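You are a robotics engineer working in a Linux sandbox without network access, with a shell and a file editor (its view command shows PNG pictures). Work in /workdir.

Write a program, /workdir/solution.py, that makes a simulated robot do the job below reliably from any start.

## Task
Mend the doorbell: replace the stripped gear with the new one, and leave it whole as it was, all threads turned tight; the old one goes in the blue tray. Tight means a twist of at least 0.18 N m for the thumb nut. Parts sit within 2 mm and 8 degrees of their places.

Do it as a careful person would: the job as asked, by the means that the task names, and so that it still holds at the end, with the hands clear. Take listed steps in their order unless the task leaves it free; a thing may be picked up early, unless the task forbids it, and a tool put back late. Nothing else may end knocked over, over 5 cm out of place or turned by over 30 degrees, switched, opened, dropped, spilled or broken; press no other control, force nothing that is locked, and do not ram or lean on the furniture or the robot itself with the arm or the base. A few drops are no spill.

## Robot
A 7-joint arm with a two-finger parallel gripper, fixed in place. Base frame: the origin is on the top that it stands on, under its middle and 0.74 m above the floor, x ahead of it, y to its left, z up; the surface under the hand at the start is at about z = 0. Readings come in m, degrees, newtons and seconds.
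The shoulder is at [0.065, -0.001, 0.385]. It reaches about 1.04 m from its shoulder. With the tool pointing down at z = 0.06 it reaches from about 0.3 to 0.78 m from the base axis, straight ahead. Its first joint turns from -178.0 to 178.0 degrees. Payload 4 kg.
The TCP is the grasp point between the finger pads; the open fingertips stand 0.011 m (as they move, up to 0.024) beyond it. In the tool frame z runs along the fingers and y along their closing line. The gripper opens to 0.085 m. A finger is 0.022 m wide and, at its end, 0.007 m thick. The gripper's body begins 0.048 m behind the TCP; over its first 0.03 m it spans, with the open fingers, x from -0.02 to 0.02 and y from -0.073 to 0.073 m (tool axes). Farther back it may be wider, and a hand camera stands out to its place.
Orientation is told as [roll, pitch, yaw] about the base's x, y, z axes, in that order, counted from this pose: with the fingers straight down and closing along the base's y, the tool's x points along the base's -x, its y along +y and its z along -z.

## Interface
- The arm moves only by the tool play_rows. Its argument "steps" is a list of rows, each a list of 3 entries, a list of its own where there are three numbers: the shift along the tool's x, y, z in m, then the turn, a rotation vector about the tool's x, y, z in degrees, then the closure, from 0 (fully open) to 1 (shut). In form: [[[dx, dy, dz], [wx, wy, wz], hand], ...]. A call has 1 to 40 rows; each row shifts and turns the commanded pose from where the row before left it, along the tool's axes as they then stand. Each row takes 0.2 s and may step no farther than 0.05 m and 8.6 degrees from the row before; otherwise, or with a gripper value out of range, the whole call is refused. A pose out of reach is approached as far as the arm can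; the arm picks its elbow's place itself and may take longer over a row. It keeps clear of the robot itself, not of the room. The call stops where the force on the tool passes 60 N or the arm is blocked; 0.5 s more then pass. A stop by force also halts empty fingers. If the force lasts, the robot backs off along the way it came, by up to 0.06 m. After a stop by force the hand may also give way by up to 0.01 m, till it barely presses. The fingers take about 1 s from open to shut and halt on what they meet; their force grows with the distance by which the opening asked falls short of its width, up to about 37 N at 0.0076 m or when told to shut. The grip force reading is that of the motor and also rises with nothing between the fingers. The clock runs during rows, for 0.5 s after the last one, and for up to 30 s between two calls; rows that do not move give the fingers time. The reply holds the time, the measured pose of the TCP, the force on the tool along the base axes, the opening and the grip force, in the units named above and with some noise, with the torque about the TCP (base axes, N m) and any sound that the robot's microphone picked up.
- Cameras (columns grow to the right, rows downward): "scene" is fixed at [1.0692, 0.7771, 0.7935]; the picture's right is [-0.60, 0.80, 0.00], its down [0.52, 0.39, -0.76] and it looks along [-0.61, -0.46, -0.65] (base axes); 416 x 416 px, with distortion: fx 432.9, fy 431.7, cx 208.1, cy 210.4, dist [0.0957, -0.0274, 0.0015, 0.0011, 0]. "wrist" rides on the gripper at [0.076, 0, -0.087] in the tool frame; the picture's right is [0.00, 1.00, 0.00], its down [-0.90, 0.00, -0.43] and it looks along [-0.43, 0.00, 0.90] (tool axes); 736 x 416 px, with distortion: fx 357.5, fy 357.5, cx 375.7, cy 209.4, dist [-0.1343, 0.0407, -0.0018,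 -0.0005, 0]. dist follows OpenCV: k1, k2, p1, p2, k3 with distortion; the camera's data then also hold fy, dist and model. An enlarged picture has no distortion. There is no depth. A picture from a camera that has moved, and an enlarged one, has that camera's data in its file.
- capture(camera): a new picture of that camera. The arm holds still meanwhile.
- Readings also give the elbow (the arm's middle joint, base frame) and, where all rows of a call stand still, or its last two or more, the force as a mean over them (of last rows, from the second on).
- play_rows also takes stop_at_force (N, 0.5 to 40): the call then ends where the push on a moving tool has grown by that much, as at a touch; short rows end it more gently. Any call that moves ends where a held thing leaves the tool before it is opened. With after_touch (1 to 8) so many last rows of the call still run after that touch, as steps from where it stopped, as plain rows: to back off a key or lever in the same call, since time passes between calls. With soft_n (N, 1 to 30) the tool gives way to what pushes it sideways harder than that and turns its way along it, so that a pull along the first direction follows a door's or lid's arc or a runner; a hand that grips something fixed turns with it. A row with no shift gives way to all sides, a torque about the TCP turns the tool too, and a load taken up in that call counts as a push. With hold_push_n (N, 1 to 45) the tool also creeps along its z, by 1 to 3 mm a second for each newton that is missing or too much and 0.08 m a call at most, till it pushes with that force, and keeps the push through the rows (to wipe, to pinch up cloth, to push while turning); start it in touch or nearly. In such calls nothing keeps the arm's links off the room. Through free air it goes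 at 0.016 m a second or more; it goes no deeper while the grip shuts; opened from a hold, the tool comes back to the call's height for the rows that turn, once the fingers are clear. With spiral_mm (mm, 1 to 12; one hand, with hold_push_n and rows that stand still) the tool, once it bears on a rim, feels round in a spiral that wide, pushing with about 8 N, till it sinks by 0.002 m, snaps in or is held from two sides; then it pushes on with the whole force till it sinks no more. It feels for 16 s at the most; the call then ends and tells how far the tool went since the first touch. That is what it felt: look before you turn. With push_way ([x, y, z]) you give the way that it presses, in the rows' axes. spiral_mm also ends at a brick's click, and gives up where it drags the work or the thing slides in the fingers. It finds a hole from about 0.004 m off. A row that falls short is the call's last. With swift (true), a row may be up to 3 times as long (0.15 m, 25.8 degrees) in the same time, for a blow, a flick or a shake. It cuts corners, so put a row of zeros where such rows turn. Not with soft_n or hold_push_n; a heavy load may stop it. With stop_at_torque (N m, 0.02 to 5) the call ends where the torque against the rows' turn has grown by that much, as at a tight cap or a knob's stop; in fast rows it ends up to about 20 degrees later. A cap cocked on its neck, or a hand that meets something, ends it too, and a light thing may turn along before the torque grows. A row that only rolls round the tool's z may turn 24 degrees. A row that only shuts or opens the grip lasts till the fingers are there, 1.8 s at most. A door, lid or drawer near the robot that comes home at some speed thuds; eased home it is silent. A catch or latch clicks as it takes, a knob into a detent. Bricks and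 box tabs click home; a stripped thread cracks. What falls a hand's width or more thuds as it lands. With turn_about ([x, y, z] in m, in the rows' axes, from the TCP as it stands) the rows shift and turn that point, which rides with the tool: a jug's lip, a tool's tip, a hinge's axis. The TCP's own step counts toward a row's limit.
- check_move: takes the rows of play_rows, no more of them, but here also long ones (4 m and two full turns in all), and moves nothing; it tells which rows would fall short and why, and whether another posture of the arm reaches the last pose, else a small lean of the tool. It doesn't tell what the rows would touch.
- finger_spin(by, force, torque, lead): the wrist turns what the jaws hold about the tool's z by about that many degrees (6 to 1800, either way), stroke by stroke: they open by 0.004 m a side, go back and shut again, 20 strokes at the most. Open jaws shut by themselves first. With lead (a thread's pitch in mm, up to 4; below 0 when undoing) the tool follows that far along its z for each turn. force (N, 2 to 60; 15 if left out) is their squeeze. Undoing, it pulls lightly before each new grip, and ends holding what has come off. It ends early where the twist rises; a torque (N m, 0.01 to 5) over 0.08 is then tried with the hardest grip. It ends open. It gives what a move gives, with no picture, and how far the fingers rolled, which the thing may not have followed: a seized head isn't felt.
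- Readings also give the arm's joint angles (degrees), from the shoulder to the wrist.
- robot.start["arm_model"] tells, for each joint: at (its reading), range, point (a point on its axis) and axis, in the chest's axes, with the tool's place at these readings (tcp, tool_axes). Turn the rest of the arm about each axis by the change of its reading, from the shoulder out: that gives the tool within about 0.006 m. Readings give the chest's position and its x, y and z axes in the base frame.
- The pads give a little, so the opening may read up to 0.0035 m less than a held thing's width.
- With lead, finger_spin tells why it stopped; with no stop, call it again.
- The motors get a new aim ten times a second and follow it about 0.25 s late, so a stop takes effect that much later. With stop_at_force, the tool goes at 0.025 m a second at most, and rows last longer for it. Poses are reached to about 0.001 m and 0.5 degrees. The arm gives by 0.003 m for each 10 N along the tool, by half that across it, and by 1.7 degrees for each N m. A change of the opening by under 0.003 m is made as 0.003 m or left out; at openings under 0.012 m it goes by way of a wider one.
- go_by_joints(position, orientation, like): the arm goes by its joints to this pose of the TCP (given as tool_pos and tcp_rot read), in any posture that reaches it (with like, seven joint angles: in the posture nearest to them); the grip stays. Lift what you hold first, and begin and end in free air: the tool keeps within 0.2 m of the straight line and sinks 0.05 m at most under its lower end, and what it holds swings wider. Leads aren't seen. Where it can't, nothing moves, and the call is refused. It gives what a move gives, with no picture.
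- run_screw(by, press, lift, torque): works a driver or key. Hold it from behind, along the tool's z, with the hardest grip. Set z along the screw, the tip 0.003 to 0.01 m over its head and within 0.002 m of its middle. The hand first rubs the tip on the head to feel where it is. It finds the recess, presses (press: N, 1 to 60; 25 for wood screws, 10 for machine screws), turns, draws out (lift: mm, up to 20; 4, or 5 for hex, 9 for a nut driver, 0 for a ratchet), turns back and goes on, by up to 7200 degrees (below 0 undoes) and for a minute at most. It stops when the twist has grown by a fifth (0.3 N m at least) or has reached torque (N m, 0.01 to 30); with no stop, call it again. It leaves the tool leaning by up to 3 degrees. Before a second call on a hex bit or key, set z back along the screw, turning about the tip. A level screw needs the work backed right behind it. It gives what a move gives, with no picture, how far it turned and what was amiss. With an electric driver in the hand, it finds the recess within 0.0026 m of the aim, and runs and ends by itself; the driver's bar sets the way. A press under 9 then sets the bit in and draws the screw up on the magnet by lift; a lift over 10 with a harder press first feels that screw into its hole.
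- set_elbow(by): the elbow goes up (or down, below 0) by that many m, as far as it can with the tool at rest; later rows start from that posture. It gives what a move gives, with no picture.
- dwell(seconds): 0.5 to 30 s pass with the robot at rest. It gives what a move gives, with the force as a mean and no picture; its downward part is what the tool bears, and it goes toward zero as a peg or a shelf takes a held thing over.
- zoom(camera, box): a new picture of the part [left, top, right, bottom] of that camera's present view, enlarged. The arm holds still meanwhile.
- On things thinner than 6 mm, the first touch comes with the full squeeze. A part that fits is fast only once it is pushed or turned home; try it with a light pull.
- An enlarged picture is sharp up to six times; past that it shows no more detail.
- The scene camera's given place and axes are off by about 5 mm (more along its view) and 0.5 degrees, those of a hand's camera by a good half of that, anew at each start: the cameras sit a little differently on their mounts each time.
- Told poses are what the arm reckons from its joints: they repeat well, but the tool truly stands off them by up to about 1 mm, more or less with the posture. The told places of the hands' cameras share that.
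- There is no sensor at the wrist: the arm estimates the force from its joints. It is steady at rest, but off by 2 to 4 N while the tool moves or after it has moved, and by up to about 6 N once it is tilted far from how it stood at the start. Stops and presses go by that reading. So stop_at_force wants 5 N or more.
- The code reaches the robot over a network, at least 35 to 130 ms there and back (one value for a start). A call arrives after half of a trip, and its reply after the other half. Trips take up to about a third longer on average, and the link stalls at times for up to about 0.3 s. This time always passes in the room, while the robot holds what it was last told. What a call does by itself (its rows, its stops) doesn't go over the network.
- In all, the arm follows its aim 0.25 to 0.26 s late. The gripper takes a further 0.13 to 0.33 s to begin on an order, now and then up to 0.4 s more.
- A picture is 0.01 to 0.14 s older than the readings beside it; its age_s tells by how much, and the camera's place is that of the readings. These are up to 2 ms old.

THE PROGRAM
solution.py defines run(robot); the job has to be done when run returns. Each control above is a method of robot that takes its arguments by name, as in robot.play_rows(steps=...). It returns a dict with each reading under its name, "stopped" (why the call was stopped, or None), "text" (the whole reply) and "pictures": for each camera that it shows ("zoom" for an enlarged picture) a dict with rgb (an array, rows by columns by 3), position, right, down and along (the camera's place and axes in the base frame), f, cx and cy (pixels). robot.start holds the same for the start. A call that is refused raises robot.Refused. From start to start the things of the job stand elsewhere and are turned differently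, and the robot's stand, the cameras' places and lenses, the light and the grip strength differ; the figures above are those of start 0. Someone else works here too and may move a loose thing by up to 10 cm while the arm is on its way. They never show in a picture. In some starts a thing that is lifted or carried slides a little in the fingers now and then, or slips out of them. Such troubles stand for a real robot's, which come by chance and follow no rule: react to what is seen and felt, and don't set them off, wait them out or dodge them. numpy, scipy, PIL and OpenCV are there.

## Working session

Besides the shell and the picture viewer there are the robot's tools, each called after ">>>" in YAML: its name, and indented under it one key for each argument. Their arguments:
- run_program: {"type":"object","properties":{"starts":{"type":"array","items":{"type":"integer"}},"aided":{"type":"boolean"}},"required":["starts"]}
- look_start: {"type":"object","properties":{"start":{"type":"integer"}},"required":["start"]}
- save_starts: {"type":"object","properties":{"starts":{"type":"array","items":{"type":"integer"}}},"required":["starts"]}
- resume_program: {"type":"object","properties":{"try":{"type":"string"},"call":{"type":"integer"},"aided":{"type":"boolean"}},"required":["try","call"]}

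Start 0 reads:
time: 0.0
tool_pos: [0.1095, 0.4462, 0.3618]
tcp_rot: [0.0, 0.0, 0.1]
ft_force: [0.0, 0.0, 0.0]
ft_torque: [0.0, 0.0, 0.0]
gripper_width: 0.0851
grasp_force: 0.1
joint angles: [80.2, 21.5, -4.7, 88.2, 1.8, 70.4, 94.9]
elbow: [0.0909, 0.15, 0.777]
chest position: [0.0, -0.0001, 0.3849]
chest axes: [[1.0, 0.0004, 0.0], [-0.0004, 1.0, 0.0], [0.0, 0.0, 1.0]]
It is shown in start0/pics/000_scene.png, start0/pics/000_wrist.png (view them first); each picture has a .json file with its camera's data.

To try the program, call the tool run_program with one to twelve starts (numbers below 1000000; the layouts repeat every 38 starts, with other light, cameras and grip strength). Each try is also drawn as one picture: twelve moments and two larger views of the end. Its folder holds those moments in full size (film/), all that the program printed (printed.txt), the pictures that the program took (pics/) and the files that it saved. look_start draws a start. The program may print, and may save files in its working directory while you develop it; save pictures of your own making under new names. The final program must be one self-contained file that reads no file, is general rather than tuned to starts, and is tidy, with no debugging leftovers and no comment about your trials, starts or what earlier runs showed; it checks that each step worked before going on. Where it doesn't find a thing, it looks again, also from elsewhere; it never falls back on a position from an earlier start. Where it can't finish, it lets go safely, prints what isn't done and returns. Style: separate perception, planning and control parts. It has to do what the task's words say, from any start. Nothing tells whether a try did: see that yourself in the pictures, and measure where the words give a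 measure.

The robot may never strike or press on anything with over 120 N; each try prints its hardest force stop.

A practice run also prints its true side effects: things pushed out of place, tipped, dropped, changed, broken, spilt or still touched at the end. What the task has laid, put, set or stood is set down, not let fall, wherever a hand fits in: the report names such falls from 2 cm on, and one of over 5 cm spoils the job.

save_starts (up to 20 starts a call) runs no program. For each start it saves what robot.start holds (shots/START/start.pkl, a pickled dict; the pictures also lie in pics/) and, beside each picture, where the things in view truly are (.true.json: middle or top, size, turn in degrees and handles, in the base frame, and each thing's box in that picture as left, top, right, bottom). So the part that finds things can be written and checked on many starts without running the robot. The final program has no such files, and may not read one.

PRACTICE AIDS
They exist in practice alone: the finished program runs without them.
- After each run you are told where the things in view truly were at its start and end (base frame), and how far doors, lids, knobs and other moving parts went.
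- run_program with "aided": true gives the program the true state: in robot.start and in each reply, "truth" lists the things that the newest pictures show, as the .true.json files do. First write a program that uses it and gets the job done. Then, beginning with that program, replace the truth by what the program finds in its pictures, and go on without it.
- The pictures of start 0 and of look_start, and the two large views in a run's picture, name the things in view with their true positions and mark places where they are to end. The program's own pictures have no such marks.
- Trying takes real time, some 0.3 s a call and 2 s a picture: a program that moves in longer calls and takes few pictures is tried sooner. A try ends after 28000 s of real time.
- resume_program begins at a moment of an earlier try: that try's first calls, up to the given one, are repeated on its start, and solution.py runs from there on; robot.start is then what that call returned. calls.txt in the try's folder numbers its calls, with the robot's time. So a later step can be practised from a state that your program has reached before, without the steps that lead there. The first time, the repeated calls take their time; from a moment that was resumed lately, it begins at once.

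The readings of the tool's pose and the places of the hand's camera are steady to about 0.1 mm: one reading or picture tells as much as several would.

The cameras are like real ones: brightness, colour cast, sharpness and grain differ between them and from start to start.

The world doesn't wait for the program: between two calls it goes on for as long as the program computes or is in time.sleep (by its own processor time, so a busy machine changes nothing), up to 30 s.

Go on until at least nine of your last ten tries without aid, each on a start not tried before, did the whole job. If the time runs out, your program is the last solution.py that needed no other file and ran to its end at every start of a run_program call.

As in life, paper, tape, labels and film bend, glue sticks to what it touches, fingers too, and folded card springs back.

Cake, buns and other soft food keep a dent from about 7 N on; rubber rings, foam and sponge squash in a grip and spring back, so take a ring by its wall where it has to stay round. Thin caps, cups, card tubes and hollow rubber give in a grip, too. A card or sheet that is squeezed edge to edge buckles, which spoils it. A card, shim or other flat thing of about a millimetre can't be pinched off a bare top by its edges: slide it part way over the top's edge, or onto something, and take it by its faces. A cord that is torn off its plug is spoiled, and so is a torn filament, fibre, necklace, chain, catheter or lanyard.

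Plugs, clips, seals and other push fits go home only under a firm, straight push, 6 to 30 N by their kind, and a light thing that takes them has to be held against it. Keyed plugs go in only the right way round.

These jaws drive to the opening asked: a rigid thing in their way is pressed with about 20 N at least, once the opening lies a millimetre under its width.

```bash
cd /workdir; ls -laR . | head -50; cat start0/pics/*.json
```

```text
.:
total 16
drwxr-xr-x  4 agent agent 4096 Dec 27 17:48 .
drwxr-xr-x 22 root  root  4096 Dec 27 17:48 ..
drwxr-xr-x  2 agent agent 4096 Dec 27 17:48 pics
drwxr-xr-x  3 agent agent 4096 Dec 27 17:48 start0

./pics:
total 8
drwxr-xr-x 2 agent agent 4096 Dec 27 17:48 .
drwxr-xr-x 4 agent agent 4096 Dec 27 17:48 ..

./start0:
total 12
drwxr-xr-x 3 agent agent 4096 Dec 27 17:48 .
drwxr-xr-x 4 agent agent 4096 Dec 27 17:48 ..
drwxr-xr-x 2 agent agent 4096 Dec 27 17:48 pics

./start0/pics:
total 736
drwxr-xr-x 2 agent agent   4096 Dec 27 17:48 .
drwxr-xr-x 3 agent agent   4096 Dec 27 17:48 ..
-rw-r--r-- 1 agent agent    274 Jan  1  1970 000_scene.json
-rw-r--r-- 1 agent agent 307174 Jan  1  1970 000_scene.png
-rw-r--r-- 1 agent agent    274 Jan  1  1970 000_wrist.json
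-rw-r--r-- 1 agent agent 426841 Jan  1  1970 000_wrist.png
{"position": [1.0692, 0.7771, 0.7935], "right": [-0.6022, 0.7983, 0.0], "down": [0.5161, 0.3894, -0.7629], "along": [-0.609, -0.4594, -0.6465], "f": 432.9, "cx": 208.1, "cy": 210.4, "fy": 431.7, "dist": [0.0957, -0.0274, 0.0015, 0.0011, 0], "model": "radial", "age_s": 0.08}{"position": [0.0322, 0.4457, 0.449], "right": [-0.001, 1.0, -0.0003], "down": [0.9031, 0.0011, 0.4294], "along": [0.4294, 0.0002, -0.9031], "f": 357.5, "cx": 375.7, "cy": 209.4, "fy": 357.5, "dist": [-0.1343, 0.0407, -0.0018, -0.0005, 0], "model": "radial", "age_s": 0.049}
```

View /workdir/start0/pics/000_scene.png

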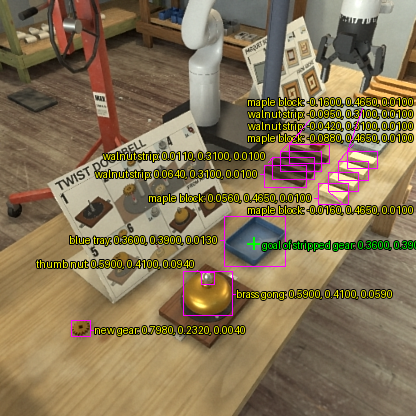

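View /workdir/start0/pics/000_wrist.png

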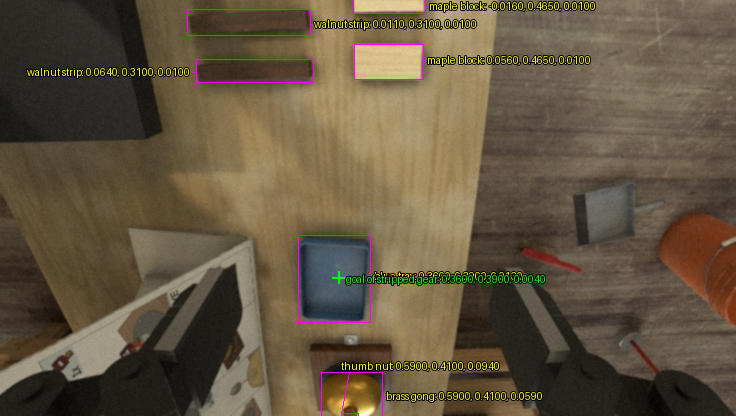

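>>> save_starts:
  starts: [0,1,2,3,4,5,6,7,8,9,10,11,12,13,14,15,16,17,18,19]

```text
shots/0: start.pkl, pics/000_scene.true.json, pics/000_wrist.true.json
shots/1: start.pkl, pics/000_scene.true.json, pics/000_wrist.true.json
shots/2: start.pkl, pics/000_scene.true.json, pics/000_wrist.true.json
shots/3: start.pkl, pics/000_scene.true.json, pics/000_wrist.true.json
shots/4: start.pkl, pics/000_scene.true.json, pics/000_wrist.true.json
shots/5: start.pkl, pics/000_scene.true.json, pics/000_wrist.true.json
shots/6: start.pkl, pics/000_scene.true.json, pics/000_wrist.true.json
shots/7: start.pkl, pics/000_scene.true.json, pics/000_wrist.true.json
shots/8: start.pkl, pics/000_scene.true.json, pics/000_wrist.true.json
shots/9: start.pkl, pics/000_scene.true.json, pics/000_wrist.true.json
shots/10: start.pkl, pics/000_scene.true.json, pics/000_wrist.true.json
shots/11: start.pkl, pics/000_scene.true.json, pics/000_wrist.true.json
shots/12: start.pkl, pics/000_scene.true.json, pics/000_wrist.true.json
shots/13: start.pkl, pics/000_scene.true.json, pics/000_wrist.true.json
shots/14: start.pkl, pics/000_scene.true.json, pics/000_wrist.true.json
shots/15: start.pkl, pics/000_scene.true.json, pics/000_wrist.true.json
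shots/16: start.pkl, pics/000_scene.true.json, pics/000_wrist.true.json
shots/17: start.pkl, pics/000_scene.true.json, pics/000_wrist.true.json
shots/18: start.pkl, pics/000_scene.true.json, pics/000_wrist.true.json
shots/19: start.pkl, pics/000_scene.true.json, pics/000_wrist.true.json
```

>>> look_start:
  start: 1

```text
time: 0.0
tool_pos: [0.1913, 0.4178, 0.3683]
tcp_rot: [0.0, -0.1, 0.1]
ft_force: [0.0, 0.0, 0.0]
ft_torque: [0.0, 0.0, 0.0]
gripper_width: 0.0851
grasp_force: 0.1
joint angles: [68.7, 19.7, -5.1, 89.5, 1.9, 70.8, 105.9]
elbow: [0.116, 0.1301, 0.7809]
chest position: [0.0002, 0.0001, 0.3849]
chest axes: [[1.0, 0.0004, 0.0], [-0.0004, 1.0, 0.0], [0.0, 0.0, 1.0]]
pictures: runs/002_start1/pics/000_scene.png, runs/002_start1/pics/000_wrist.png
```

```bash
cd /workdir; ls -R shots/0 runs; cat shots/0/pics/*.true.json; python3 -c "
import pickle
d=pickle.load(open('shots/0/start.pkl','rb'))
for k,v in d.items():
    if k!='pictures': print(k,repr(v))
print({k:{a:(b if a!='rgb' else b.shape) for a,b in v.items()} for k,v in d['pictures'].items()})
"; nproc; free -g; python3 -c "import cv2,scipy,numpy,sys; print(cv2.__version__,scipy.__version__,numpy.__version__,sys.version)"; pip list 2>/dev/null
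```

```text
runs:
002_start1

runs/002_start1:
pics

runs/002_start1/pics:
000_scene.json
000_scene.png
000_wrist.json
000_wrist.png

shots/0:
pics
start.pkl

shots/0/pics:
000_scene.json
000_scene.png
000_scene.true.json
000_wrist.json
000_wrist.png
000_wrist.true.json
{"time_s": 0.0, "things": [{"name": "new gear", "centre": [0.798, 0.232, 0.004], "size": [0.036, 0.036, 0.008], "yaw": -127.0, "tilt": 0, "foot_top_z": [0.0, 0.008], "box": [71, 320, 90, 336]}, {"name": "brass gong", "centre": [0.59, 0.41, 0.059], "size": [0.106, 0.106, 0.046], "yaw": -180.0, "tilt": 0, "foot_top_z": [0.036, 0.082], "box": [183, 271, 232, 315]}, {"name": "thumb nut", "centre": [0.59, 0.41, 0.094], "size": [0.026, 0.026, 0.024], "yaw": -180.0, "tilt": 0, "foot_top_z": [0.082, 0.107], "box": [201, 272, 214, 284]}, {"name": "scrap", "top": [0.36, 0.39, 0.004], "size": [0.134, 0.094], "yaw": 176.0}, {"name": "maple block", "centre": [0.056, 0.465, 0.01], "size": [0.076, 0.038, 0.019], "yaw": -90.0, "tilt": 0, "foot_top_z": [0.0, 0.019], "box": [318, 183, 348, 204]}, {"name": "maple block", "centre": [-0.016, 0.465, 0.01], "size": [0.076, 0.038, 0.019], "yaw": -89.0, "tilt": 0, "foot_top_z": [0.0, 0.019], "box": [328, 172, 358, 191]}, {"name": "walnut strip", "centre": [0.064, 0.31, 0.01], "size": [0.133, 0.019, 0.019], "yaw": -89.0, "tilt": 0, "foot_top_z": [0.0, 0.019], "box": [264, 165, 306, 187]}, {"name": "walnut strip", "centre": [0.011, 0.31, 0.01], "size": [0.133, 0.019, 0.019], "yaw": -89.0, "tilt": 0, "foot_top_z": [0.0, 0.019], "box": [272, 157, 314, 179]}, {"name": "maple block", "centre": [-0.088, 0.465, 0.01], "size": [0.076, 0.038, 0.019], "yaw": -90.0, "tilt": 0, "foot_top_z": [0.0, 0.019], "box": [338, 161, 368, 180]}, {"name": "walnut strip", "centre": [-0.042, 0.31, 0.01],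 "size": [0.133, 0.019, 0.019], "yaw": -89.0, "tilt": 0, "foot_top_z": [0.0, 0.019], "box": [280, 151, 321, 171]}, {"name": "walnut strip", "centre": [-0.095, 0.31, 0.01], "size": [0.133, 0.019, 0.019], "yaw": -88.0, "tilt": 0, "foot_top_z": [0.0, 0.019], "box": [289, 144, 329, 163]}, {"name": "blue tray", "centre": [0.36, 0.39, 0.013], "size": [0.14, 0.1, 0.025], "yaw": 176.0, "tilt": 0, "foot_top_z": [0.0, 0.025], "box": [224, 216, 285, 266]}, {"name": "maple block", "centre": [-0.16, 0.465, 0.01], "size": [0.076, 0.038, 0.019], "yaw": -89.0, "tilt": 0, "foot_top_z": [0.0, 0.019], "box": [347, 151, 377, 168]}]}{"time_s": 0.0, "things": [{"name": "new gear", "centre": [0.798, 0.232, 0.004], "size": [0.036, 0.036, 0.008], "yaw": -127.0, "tilt": 0, "foot_top_z": [0.0, 0.008]}, {"name": "brass gong", "centre": [0.59, 0.41, 0.059], "size": [0.106, 0.106, 0.046], "yaw": -180.0, "tilt": 0, "foot_top_z": [0.036, 0.082], "box": [321, 372, 382, 420]}, {"name": "thumb nut", "centre": [0.59, 0.41, 0.094], "size": [0.026, 0.026, 0.024], "yaw": -180.0, "tilt": 0, "foot_top_z": [0.082, 0.107], "box": [341, 413, 358, 430]}, {"name": "scrap", "top": [0.36, 0.39, 0.004], "size": [0.134, 0.094], "yaw": 176.0}, {"name": "maple block", "centre": [0.056, 0.465, 0.01], "size": [0.076, 0.038, 0.019], "yaw": -90.0, "tilt": 0, "foot_top_z": [0.0, 0.019], "box": [354, 44, 423, 79]}, {"name": "maple block", "centre": [-0.016, 0.465, 0.01], "size": [0.076, 0.038, 0.019], "yaw": -89.0, "tilt": 0, "foot_top_z": [0.0, 0.019], "box": [353, -18, 425, 13]}, {"name": "walnut strip", "centre": [0.064, 0.31, 0.01], "size": [0.133, 0.019, 0.019], "yaw": -89.0, "tilt": 0, "foot_top_z": [0.0, 0.019], "box": [196, 59, 313, 82]}, {"name": "walnut strip", "centre": [0.011, 0.31, 0.01], "size": [0.133, 0.019, 0.019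], "yaw": -89.0, "tilt": 0, "foot_top_z": [0.0, 0.019], "box": [187, 9, 310, 35]}, {"name": "maple block", "centre": [-0.088, 0.465, 0.01], "size": [0.076, 0.038, 0.019], "yaw": -90.0, "tilt": 0, "foot_top_z": [0.0, 0.019]}, {"name": "walnut strip", "centre": [-0.042, 0.31, 0.01], "size": [0.133, 0.019, 0.019], "yaw": -89.0, "tilt": 0, "foot_top_z": [0.0, 0.019]}, {"name": "walnut strip", "centre": [-0.095, 0.31, 0.01], "size": [0.133, 0.019, 0.019], "yaw": -88.0, "tilt": 0, "foot_top_z": [0.0, 0.019]}, {"name": "blue tray", "centre": [0.36, 0.39, 0.013], "size": [0.14, 0.1, 0.025], "yaw": 176.0, "tilt": 0, "foot_top_z": [0.0, 0.025], "box": [298, 235, 370, 322]}, {"name": "maple block", "centre": [-0.16, 0.465, 0.01], "size": [0.076, 0.038, 0.019], "yaw": -89.0, "tilt": 0, "foot_top_z": [0.0, 0.019]}]}stopped None
text 'time: 0.0\ntool_pos: [0.1095, 0.4462, 0.3618]\ntcp_rot: [0.0, 0.0, 0.1]\nft_force: [0.0, 0.0, 0.0]\nft_torque: [0.0, 0.0, 0.0]\ngripper_width: 0.0851\ngrasp_force: 0.1\njoint angles: [80.2, 21.5, -4.7, 88.2, 1.8, 70.4, 94.9]\nelbow: [0.0909, 0.15, 0.777]\nchest position: [0.0, -0.0001, 0.3849]\nchest axes: [[1.0, 0.0004, 0.0], [-0.0004, 1.0, 0.0], [0.0, 0.0, 1.0]]'
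time 0.0
tool_pos [0.1095, 0.4462, 0.3618]
tcp_rot [0.0, 0.0, 0.1]
ft_force [0.0, 0.0, 0.0]
ft_torque [0.0, 0.0, 0.0]
gripper_width 0.0851
grasp_force 0.1
joint angles [80.2, 21.5, -4.7, 88.2, 1.8, 70.4, 94.9]
elbow [0.0909, 0.15, 0.777]
chest position [0.0, -0.0001, 0.3849]
chest axes [[1.0, 0.0004, 0.0], [-0.0004, 1.0, 0.0], [0.0, 0.0, 1.0]]
arm_model {'at': [80.19, 21.47, -4.7, 88.2, 1.79, 70.4, 94.93], 'range': [[-175.0, 175.0], [-126.0, 126.0], [-175.0, 175.0], [2.0, 145.0], [-175.0, 175.0], [-117.0, 117.0], [-175.0, 175.0]], 'point': [[0.06, 0.0, -0.1283], [0.0653, -0.0009, 0.0], [0.0847, 0.0739, 0.1958], [0.0915, 0.1503, 0.3918], [0.1016, 0.3466, 0.3221], [0.1098, 0.4461, 0.2866], [0.1095, 0.4461, 0.1192]], 'axis': [[0.0, 0.0, 1.0], [-0.9854, 0.1703, 0.0], [-0.0623, -0.3606, -0.9306], [-0.9951, 0.0946, 0.03], [-0.0791, -0.9388, 0.3352], [-0.9965, 0.0842, 0.0005], [0.0005, -0.0003, 1.0]], 'slides': [False, False, False, False, False, False, False], 'tcp': [0.1095, 0.4462, -0.0229], 'tool_axes': [[-1.0, -0.0017, 0.0005], [-0.0017, 1.0, 0.0003], [-0.0005, 0.0003, -1.0]]}
{'scene': {'position': array([1.0692, 0.7771, 0.7935]), 'right': array([-0.6022,  0.7983,  0.    ]), 'down': array([ 0.5161,  0.3894, -0.7629]), 'along': array([-0.609 , -0.4594, -0.6465]), 'f': 432.9, 'cx': 208.1, 'cy': 210.4, 'fy': 431.7, 'dist': array([ 0.0957, -0.0274,  0.0015,  0.0011,  0.    ]), 'model': 'radial', 'age_s': 0.08, 'rgb': (416, 416, 3)}, 'wrist': {'position': array([0.0322, 0.4457, 0.449 ]), 'right': array([-1.e-03,  1.e+00, -3.e-04]), 'down': array([0.9031, 0.0011, 0.4294]), 'along': array([ 4.294e-01,  2.000e-04, -9.031e-01]), 'f': 357.5, 'cx': 375.7, 'cy': 209.4, 'fy': 357.5, 'dist': array([-0.1343,  0.0407, -0.0018, -0.0005,  0.    ]), 'model': 'radial', 'age_s': 0.049, 'rgb':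 (416, 736, 3)}}
2
               total        used        free      shared  buff/cache   available
Mem:               3           0           3           0           0           3
Swap:              0           0           0
4.12.0 1.16.1 2.3.5 3.13.15 (main, Aug  5 2026, 12:25:43) [GCC 15.3.0]
```

>>> save_starts:
  starts: [20,21,22,23,24,25,26,27,28,29,30,31,32,33,34,35,36,37]

```text
shots/20: start.pkl, pics/000_scene.true.json, pics/000_wrist.true.json
shots/21: start.pkl, pics/000_scene.true.json, pics/000_wrist.true.json
shots/22: start.pkl, pics/000_scene.true.json, pics/000_wrist.true.json
shots/23: start.pkl, pics/000_scene.true.json, pics/000_wrist.true.json
shots/24: start.pkl, pics/000_scene.true.json, pics/000_wrist.true.json
shots/25: start.pkl, pics/000_scene.true.json, pics/000_wrist.true.json
shots/26: start.pkl, pics/000_scene.true.json, pics/000_wrist.true.json
shots/27: start.pkl, pics/000_scene.true.json, pics/000_wrist.true.json
shots/28: start.pkl, pics/000_scene.true.json, pics/000_wrist.true.json
shots/29: start.pkl, pics/000_scene.true.json, pics/000_wrist.true.json
shots/30: start.pkl, pics/000_scene.true.json, pics/000_wrist.true.json
shots/31: start.pkl, pics/000_scene.true.json, pics/000_wrist.true.json
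shots/32: start.pkl, pics/000_scene.true.json, pics/000_wrist.true.json
shots/33: start.pkl, pics/000_scene.true.json, pics/000_wrist.true.json
shots/34: start.pkl, pics/000_scene.true.json, pics/000_wrist.true.json
shots/35: start.pkl, pics/000_scene.true.json, pics/000_wrist.true.json
shots/36: start.pkl, pics/000_scene.true.json, pics/000_wrist.true.json
shots/37: start.pkl, pics/000_scene.true.json, pics/000_wrist.true.json
```

```bash
cd /workdir; mkdir -p dev; cat > dev/montage.py <<'E'
import pickle,json,numpy as np,cv2
ims=[]
for s in range(38):
    d=pickle.load(open(f'shots/{s}/start.pkl','rb'))
    t=json.load(open(f'shots/{s}/pics/000_scene.true.json'))['things']
    out=[]
    for th in t:
        if th['name'] in('new gear','brass gong','thumb nut','blue tray','stripped gear'):
            out.append(f"{th['name'][:9]} {th['centre']} {th['size']} y{th['yaw']}")
    print(s,d['tool_pos'],d['pictures']['scene']['position'],'\n    '+'\n    '.join(out), '\n   ',sorted(set(th['name'] for th in t)))
    im=d['pictures']['scene']['rgb'][:,:,::-1].copy()
    cv2.putText(im,str(s),(5,20),0,0.7,(0,255,255),2)
    ims.append(im)
while len(ims)%12: ims.append(np.zeros_like(ims[0]))
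for k in range(len(ims)//12):
    g=ims[12*k:12*k+12]
    cv2.imwrite(f'dev/m{k}.png',np.vstack([np.hstack(g[4*i:4*i+4]) for i in range(3)]))
E
python3 dev/montage.py
```

```text
0 [0.1095, 0.4462, 0.3618] [1.0692 0.7771 0.7935] 
    new gear [0.798, 0.232, 0.004] [0.036, 0.036, 0.008] y-127.0
    brass gon [0.59, 0.41, 0.059] [0.106, 0.106, 0.046] y-180.0
    thumb nut [0.59, 0.41, 0.094] [0.026, 0.026, 0.024] y-180.0
    blue tray [0.36, 0.39, 0.013] [0.14, 0.1, 0.025] y176.0 
    ['blue tray', 'brass gong', 'maple block', 'new gear', 'scrap', 'thumb nut', 'walnut strip']
1 [0.1913, 0.4178, 0.3683] [1.1468 0.4533 0.6242] 
    new gear [0.647, 0.29, 0.004] [0.036, 0.036, 0.008] y-169.0
    brass gon [0.49, 0.41, 0.059] [0.106, 0.106, 0.046] y-180.0
    thumb nut [0.49, 0.41, 0.094] [0.026, 0.026, 0.024] y-180.0
    blue tray [0.26, 0.39, 0.013] [0.14, 0.1, 0.025] y176.0 
    ['blue tray', 'brass gong', 'maple block', 'new gear', 'scrap', 'thumb nut', 'walnut strip']
2 [0.2406, 0.4016, 0.3358] [0.9236 0.9183 0.6544] 
    new gear [0.696, 0.333, 0.004] [0.036, 0.036, 0.008] y-142.0
    brass gon [0.59, 0.41, 0.059] [0.106, 0.106, 0.046] y-180.0
    thumb nut [0.59, 0.41, 0.094] [0.026, 0.026, 0.024] y-180.0
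    blue tray [0.36, 0.39, 0.013] [0.14, 0.1, 0.025] y176.0 
    ['blue tray', 'brass gong', 'maple block', 'new gear', 'scrap', 'thumb nut', 'walnut strip']
3 [0.4205, 0.2925, 0.3018] [ 1.27   -0.2591  1.1581] 
    new gear [0.772, -0.144, 0.004] [0.036, 0.036, 0.008] y-71.0
    brass gon [0.636, -0.057, 0.059] [0.106, 0.106, 0.046] y135.0
    thumb nut [0.636, -0.057, 0.094] [0.026, 0.026, 0.024] y135.0
    blue tray [0.46, 0.092, 0.013] [0.14, 0.1, 0.025] y131.0 
    ['blue tray', 'brass gong', 'maple block', 'new gear', 'scrap', 'thumb nut', 'walnut strip']
4 [0.5334, -0.1041, 0.3449] [1.3238 0.0539 0.6636] 
    new gear [0.839, -0.266, 0.004] [0.036, 0.036, 0.008] y-79.0
    brass gon [0.636, -0.057, 0.059] [0.106, 0.106, 0.046] y135.0
    thumb nut [0.636, -0.057, 0.094] [0.026, 0.026, 0.024] y135.0
    blue tray [0.46, 0.092, 0.013] [0.14, 0.1, 0.025] y131.0 
    ['blue tray', 'brass gong', 'leaflet', 'new gear', 'scrap', 'thumb nut']
5 [0.517, -0.088, 0.2934] [ 1.1907 -0.5158  0.729 ] 
    new gear [0.761, -0.244, 0.004] [0.036, 0.036, 0.008] y-83.0
    brass gon [0.636, -0.198, 0.059] [0.106, 0.106, 0.046] y135.0
    thumb nut [0.636, -0.198, 0.094] [0.026, 0.026, 0.024] y135.0
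    blue tray [0.46, -0.05, 0.013] [0.14, 0.1, 0.025] y131.0 
    ['blue tray', 'brass gong', 'leaflet', 'new gear', 'scrap', 'thumb nut']
6 [0.3, -0.3486, 0.3837] [ 1.1989 -0.1742  0.6539] 
    new gear [0.655, -0.329, 0.004] [0.036, 0.036, 0.008] y97.0
    brass gon [0.636, -0.198, 0.059] [0.106, 0.106, 0.046] y135.0
    thumb nut [0.636, -0.198, 0.094] [0.026, 0.026, 0.024] y135.0 
    ['brass gong', 'leaflet', 'new gear', 'scrap', 'thumb nut']
7 [0.4588, -0.2773, 0.3603] [ 1.1999 -0.5081  0.6154] 
    new gear [0.769, -0.18, 0.004] [0.036, 0.036, 0.008] y-111.0
    brass gon [0.566, -0.127, 0.059] [0.106, 0.106, 0.046] y135.0
    thumb nut [0.566, -0.127, 0.094] [0.026, 0.026, 0.024] y135.0 
    ['brass gong', 'leaflet', 'new gear', 'scrap', 'thumb nut']
8 [0.5039, -0.204, 0.3561] [ 1.0434 -0.4537  0.7454] 
    new gear [0.568, -0.271, 0.004] [0.036, 0.036, 0.008] y-94.0
    brass gon [0.566, -0.127, 0.059] [0.106, 0.106, 0.046] y135.0
    thumb nut [0.566, -0.127, 0.094] [0.026, 0.026, 0.024] y135.0
    blue tray [0.389, 0.021, 0.013] [0.14, 0.1, 0.025] y131.0 
    ['blue tray', 'brass gong', 'leaflet', 'new gear', 'scrap', 'thumb nut']
9 [0.517, -0.1697, 0.3777] [ 0.9735 -0.0329  0.8026] 
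    new gear [0.546, -0.175, 0.004] [0.036, 0.036, 0.008] y-46.0
    brass gon [0.53, -0.021, 0.059] [0.106, 0.106, 0.046] y135.0
    thumb nut [0.53, -0.021, 0.094] [0.026, 0.026, 0.024] y135.0 
    ['brass gong', 'leaflet', 'new gear', 'scrap', 'thumb nut']
10 [0.5284, -0.1264, 0.2853] [ 1.2514 -0.315   0.6216] 
    new gear [0.687, -0.348, 0.004] [0.036, 0.036, 0.008] y-108.0
    brass gon [0.566, -0.127, 0.059] [0.106, 0.106, 0.046] y135.0
    thumb nut [0.566, -0.127, 0.094] [0.026, 0.026, 0.024] y135.0
    blue tray [0.389, 0.021, 0.013] [0.14, 0.1, 0.025] y131.0 
    ['blue tray', 'brass gong', 'leaflet', 'new gear', 'scrap', 'thumb nut']
11 [0.1509, 0.4342, 0.3073] [0.8589 0.6804 0.8166] 
    new gear [0.629, 0.358, 0.004] [0.036, 0.036, 0.008] y-5.0
    brass gon [0.49, 0.41, 0.059] [0.106, 0.106, 0.046] y-180.0
    thumb nut [0.49, 0.41, 0.094] [0.026, 0.026, 0.024] y-180.0
    blue tray [0.26, 0.39, 0.013] [0.14, 0.1, 0.025] y176.0 
    ['blue tray', 'brass gong', 'maple block', 'new gear', 'scrap', 'thumb nut', 'walnut strip']
12 [0.5167, -0.1677, 0.2839] [ 1.248  -0.2347  0.6422] 
    new gear [0.741, -0.309, 0.004] [0.036, 0.036, 0.008] y134.0
    brass gon [0.601, -0.163, 0.059] [0.106, 0.106, 0.046] y135.0
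    thumb nut [0.601, -0.163, 0.094] [0.026, 0.026, 0.024] y135.0
    blue tray [0.424, -0.014, 0.013] [0.14, 0.1, 0.025] y131.0 
    ['blue tray', 'brass gong', 'leaflet', 'new gear', 'scrap', 'thumb nut']
13 [0.4496, 0.0963, 0.3916] [1.3134 0.0077 0.663 ] 
    new gear [0.833, -0.397, 0.004] [0.036, 0.036, 0.008] y130.0
    brass gon [0.601, -0.163, 0.059] [0.106, 0.106, 0.046] y135.0
    thumb nut [0.601, -0.163, 0.094] [0.026, 0.026, 0.024] y135.0
    blue tray [0.424, -0.014, 0.013] [0.14, 0.1, 0.025] y131.0 
    ['blue tray', 'brass gong', 'new gear', 'scrap', 'thumb nut']
14 [0.394, -0.2438, 0.2965] [ 1.2159 -0.0302  0.6501] 
    new gear [0.729, -0.137, 0.004] [0.036, 0.036, 0.008] y-159.0
    brass gon [0.53, -0.021, 0.059] [0.106, 0.106, 0.046] y135.0
    thumb nut [0.53, -0.021, 0.094] [0.026, 0.026, 0.024] y135.0 
    ['brass gong', 'leaflet', 'new gear', 'scrap', 'thumb nut']
15 [0.1725, 0.3906, 0.3307] [1.3052 1.0109 0.8684] 
    new gear [0.769, 0.445, 0.004] [0.036, 0.036, 0.008] y-123.0
    brass gon [0.49, 0.41, 0.059] [0.106, 0.106, 0.046] y-180.0
    thumb nut [0.49, 0.41, 0.094] [0.026, 0.026, 0.024] y-180.0
    blue tray [0.26, 0.39, 0.013] [0.14, 0.1, 0.025] y176.0 
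    ['blue tray', 'brass gong', 'leaflet', 'maple block', 'new gear', 'scrap', 'thumb nut', 'walnut strip']
16 [0.5348, 0.0686, 0.3113] [ 1.1015 -0.4566  0.6099] 
    new gear [0.628, -0.27, 0.004] [0.036, 0.036, 0.008] y-113.0
    brass gon [0.566, -0.127, 0.059] [0.106, 0.106, 0.046] y135.0
    thumb nut [0.566, -0.127, 0.094] [0.026, 0.026, 0.024] y135.0
    blue tray [0.389, 0.021, 0.013] [0.14, 0.1, 0.025] y131.0 
    ['blue tray', 'brass gong', 'new gear', 'scrap', 'thumb nut']
17 [0.434, 0.3269, 0.2962] [1.2314 0.3536 0.6358] 
    new gear [0.761, 0.352, 0.004] [0.036, 0.036, 0.008] y36.0
    brass gon [0.59, 0.41, 0.059] [0.106, 0.106, 0.046] y-180.0
    thumb nut [0.59, 0.41, 0.094] [0.026, 0.026, 0.024] y-180.0
    blue tray [0.36, 0.39, 0.013] [0.14, 0.1, 0.025] y176.0 
    ['blue tray', 'brass gong', 'leaflet', 'new gear', 'scrap', 'thumb nut']
18 [0.5096, -0.0649, 0.2835] [ 1.2388 -0.3501  1.1182] 
    new gear [0.588, -0.095, 0.004] [0.036, 0.036, 0.008] y132.0
    brass gon [0.495, -0.127, 0.059] [0.106, 0.106, 0.046] y135.0
    thumb nut [0.495, -0.127, 0.094] [0.026, 0.026, 0.024] y135.0
    blue tray [0.318, 0.021, 0.013] [0.14, 0.1, 0.025] y131.0 
    ['blue tray', 'brass gong', 'leaflet', 'new gear', 'scrap', 'thumb nut']
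19 [0.4671, -0.2966, 0.2894] [ 1.332  -0.2244  1.0675] 
    new gear [0.768, -0.128, 0.004] [0.036, 0.036, 0.008] y38.0
    brass gon [0.636, -0.127, 0.059] [0.106, 0.106, 0.046] y135.0
    thumb nut [0.636, -0.127, 0.094] [0.026, 0.026, 0.024] y135.0
    blue tray [0.46, 0.021, 0.013] [0.14, 0.1, 0.025] y131.0 
    ['blue tray', 'brass gong', 'leaflet', 'new gear', 'scrap', 'thumb nut']
20 [0.5017, -0.208, 0.3721] [ 0.5278 -0.9246  0.6809] 
    new gear [0.256, -0.555, 0.004] [0.036, 0.036, 0.008] y-91.0
    brass gon [0.26, -0.39, 0.059] [0.106, 0.106, 0.046] y90.0
    thumb nut [0.26, -0.39, 0.094] [0.026, 0.026, 0.024] y90.0 
    ['brass gong', 'new gear', 'scrap', 'thumb nut']
21 [0.5422, -0.0388, 0.2913] [1.143  0.0643 0.7928] 
    new gear [0.78, -0.009, 0.004] [0.036, 0.036, 0.008] y65.0
    brass gon [0.495, 0.085, 0.059] [0.106, 0.106, 0.046] y135.0
    thumb nut [0.495, 0.085, 0.094] [0.026, 0.026, 0.024] y135.0 
    ['brass gong', 'leaflet', 'new gear', 'scrap', 'thumb nut']
22 [0.5529, -0.0576, 0.2827] [1.2813 0.1224 0.662 ] 
    new gear [0.761, -0.103, 0.004] [0.036, 0.036, 0.008] y-87.0
    brass gon [0.566, 0.014, 0.059] [0.106, 0.106, 0.046] y135.0
    thumb nut [0.566, 0.014, 0.094] [0.026, 0.026, 0.024] y135.0
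    blue tray [0.389, 0.163, 0.013] [0.14, 0.1, 0.025] y131.0 
    ['blue tray', 'brass gong', 'leaflet', 'new gear', 'scrap', 'thumb nut']
23 [0.4585, -0.0337, 0.3811] [ 1.2158 -0.1785  0.7686] 
    new gear [0.786, -0.151, 0.004] [0.036, 0.036, 0.008] y26.0
    brass gon [0.636, -0.127, 0.059] [0.106, 0.106, 0.046] y135.0
    thumb nut [0.636, -0.127, 0.094] [0.026, 0.026, 0.024] y135.0
    blue tray [0.46, 0.021, 0.013] [0.14, 0.1, 0.025] y131.0 
    ['blue tray', 'brass gong', 'leaflet', 'new gear', 'scrap', 'thumb nut']
24 [0.3332, -0.276, 0.3567] [ 1.2403 -0.4178  0.7033] 
    new gear [0.851, -0.267, 0.004] [0.036, 0.036, 0.008] y-35.0
    brass gon [0.636, -0.127, 0.059] [0.106, 0.106, 0.046] y135.0
    thumb nut [0.636, -0.127, 0.094] [0.026, 0.026, 0.024] y135.0 
    ['brass gong', 'leaflet', 'new gear', 'scrap', 'thumb nut']
25 [0.5379, -0.0782, 0.3355] [1.0889 0.5061 0.8213] 
    new gear [0.72, 0.196, 0.004] [0.036, 0.036, 0.008] y86.0
    brass gon [0.59, 0.41, 0.059] [0.106, 0.106, 0.046] y-180.0
    thumb nut [0.59, 0.41, 0.094] [0.026, 0.026, 0.024] y-180.0 
    ['brass gong', 'leaflet', 'new gear', 'scrap', 'thumb nut']
26 [0.5141, -0.1768, 0.3466] [ 1.2255 -0.3971  0.609 ] 
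    new gear [0.736, -0.221, 0.004] [0.036, 0.036, 0.008] y-14.0
    brass gon [0.601, -0.163, 0.059] [0.106, 0.106, 0.046] y135.0
    thumb nut [0.601, -0.163, 0.094] [0.026, 0.026, 0.024] y135.0
    blue tray [0.424, -0.014, 0.013] [0.14, 0.1, 0.025] y131.0 
    ['blue tray', 'brass gong', 'leaflet', 'new gear', 'scrap', 'thumb nut']
27 [0.2549, -0.3819, 0.369] [ 0.8357 -0.3877  0.8525] 
    new gear [0.42, -0.218, 0.004] [0.036, 0.036, 0.008] y-44.0
    brass gon [0.495, -0.127, 0.059] [0.106, 0.106, 0.046] y135.0
    thumb nut [0.495, -0.127, 0.094] [0.026, 0.026, 0.024] y135.0 
    ['brass gong', 'leaflet', 'new gear', 'scrap', 'thumb nut']
28 [0.467, 0.1722, 0.3798] [ 1.2499 -0.1534  1.1239] 
    new gear [0.546, -0.388, 0.004] [0.036, 0.036, 0.008] y-138.0
    brass gon [0.495, -0.127, 0.059] [0.106, 0.106, 0.046] y135.0
    thumb nut [0.495, -0.127, 0.094] [0.026, 0.026, 0.024] y135.0
    blue tray [0.318, 0.021, 0.013] [0.14, 0.1, 0.025] y131.0 
    ['blue tray', 'brass gong', 'new gear', 'scrap', 'thumb nut']
29 [0.4825, 0.2499, 0.3823] [ 1.1502 -0.1769  0.7905] 
    new gear [0.701, -0.084, 0.004] [0.036, 0.036, 0.008] y-34.0
    brass gon [0.566, -0.057, 0.059] [0.106, 0.106, 0.046] y135.0
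    thumb nut [0.566, -0.057, 0.094] [0.026, 0.026, 0.024] y135.0
    blue tray [0.389, 0.092, 0.013] [0.14, 0.1, 0.025] y131.0 
    ['blue tray', 'brass gong', 'new gear', 'scrap', 'thumb nut']
30 [0.3894, -0.277, 0.3016] [ 1.2092 -0.3572  1.0338] 
    new gear [0.609, -0.224, 0.004] [0.036, 0.036, 0.008] y75.0
    brass gon [0.495, -0.127, 0.059] [0.106, 0.106, 0.046] y135.0
    thumb nut [0.495, -0.127, 0.094] [0.026, 0.026, 0.024] y135.0
    blue tray [0.318, 0.021, 0.013] [0.14, 0.1, 0.025] y131.0 
    ['blue tray', 'brass gong', 'leaflet', 'new gear', 'scrap', 'thumb nut']
31 [0.3956, 0.1412, 0.3017] [ 1.2604 -0.5211  1.0808] 
    new gear [0.774, -0.144, 0.004] [0.036, 0.036, 0.008] y177.0
    brass gon [0.636, -0.127, 0.059] [0.106, 0.106, 0.046] y135.0
    thumb nut [0.636, -0.127, 0.094] [0.026, 0.026, 0.024] y135.0
    blue tray [0.46, 0.021, 0.013] [0.14, 0.1, 0.025] y131.0 
    ['blue tray', 'brass gong', 'maple block', 'new gear', 'scrap', 'thumb nut', 'walnut strip']
32 [0.4742, 0.1131, 0.3772] [ 1.1519 -0.5563  1.1016] 
    new gear [0.682, -0.255, 0.004] [0.036, 0.036, 0.008] y-82.0
    brass gon [0.495, -0.127, 0.059] [0.106, 0.106, 0.046] y135.0
    thumb nut [0.495, -0.127, 0.094] [0.026, 0.026, 0.024] y135.0
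    blue tray [0.318, 0.021, 0.013] [0.14, 0.1, 0.025] y131.0 
    ['blue tray', 'brass gong', 'new gear', 'scrap', 'thumb nut']
33 [0.5418, 0.0409, 0.3049] [1.2022 0.8875 0.9316] 
    new gear [0.531, 0.478, 0.004] [0.036, 0.036, 0.008] y146.0
    brass gon [0.54, 0.36, 0.059] [0.106, 0.106, 0.046] y-180.0
    thumb nut [0.54, 0.36, 0.094] [0.026, 0.026, 0.024] y-180.0 
    ['brass gong', 'leaflet', 'new gear', 'scrap', 'thumb nut']
34 [0.5423, -0.033, 0.3327] [ 1.1786 -0.2493  0.656 ] 
    new gear [0.688, -0.074, 0.004] [0.036, 0.036, 0.008] y-66.0
    brass gon [0.53, -0.092, 0.059] [0.106, 0.106, 0.046] y135.0
    thumb nut [0.53, -0.092, 0.094] [0.026, 0.026, 0.024] y135.0
    blue tray [0.354, 0.056, 0.013] [0.14, 0.1, 0.025] y131.0 
    ['blue tray', 'brass gong', 'leaflet', 'new gear', 'scrap', 'thumb nut']
35 [0.287, 0.4595, 0.3132] [0.8508 0.8193 0.7448] 
    new gear [0.5, 0.506, 0.004] [0.036, 0.036, 0.008] y47.0
    brass gon [0.49, 0.41, 0.059] [0.106, 0.106, 0.046] y-180.0
    thumb nut [0.49, 0.41, 0.094] [0.026, 0.026, 0.024] y-180.0
    blue tray [0.26, 0.39, 0.013] [0.14, 0.1, 0.025] y176.0 
    ['blue tray', 'brass gong', 'leaflet', 'maple block', 'new gear', 'scrap', 'thumb nut']
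36 [0.4682, -0.2754, 0.3503] [1.1629 0.0538 0.6707] 
    new gear [0.701, -0.153, 0.004] [0.036, 0.036, 0.008] y-127.0
    brass gon [0.566, -0.127, 0.059] [0.106, 0.106, 0.046] y135.0
    thumb nut [0.566, -0.127, 0.094] [0.026, 0.026, 0.024] y135.0 
    ['brass gong', 'leaflet', 'new gear', 'scrap', 'thumb nut']
37 [0.2846, -0.4629, 0.3003] [ 1.4114 -0.1643  1.0887] 
    new gear [0.776, -0.333, 0.004] [0.036, 0.036, 0.008] y52.0
    brass gon [0.636, -0.127, 0.059] [0.106, 0.106, 0.046] y135.0
    thumb nut [0.636, -0.127, 0.094] [0.026, 0.026, 0.024] y135.0 
    ['brass gong', 'leaflet', 'new gear', 'scrap', 'thumb nut']
```

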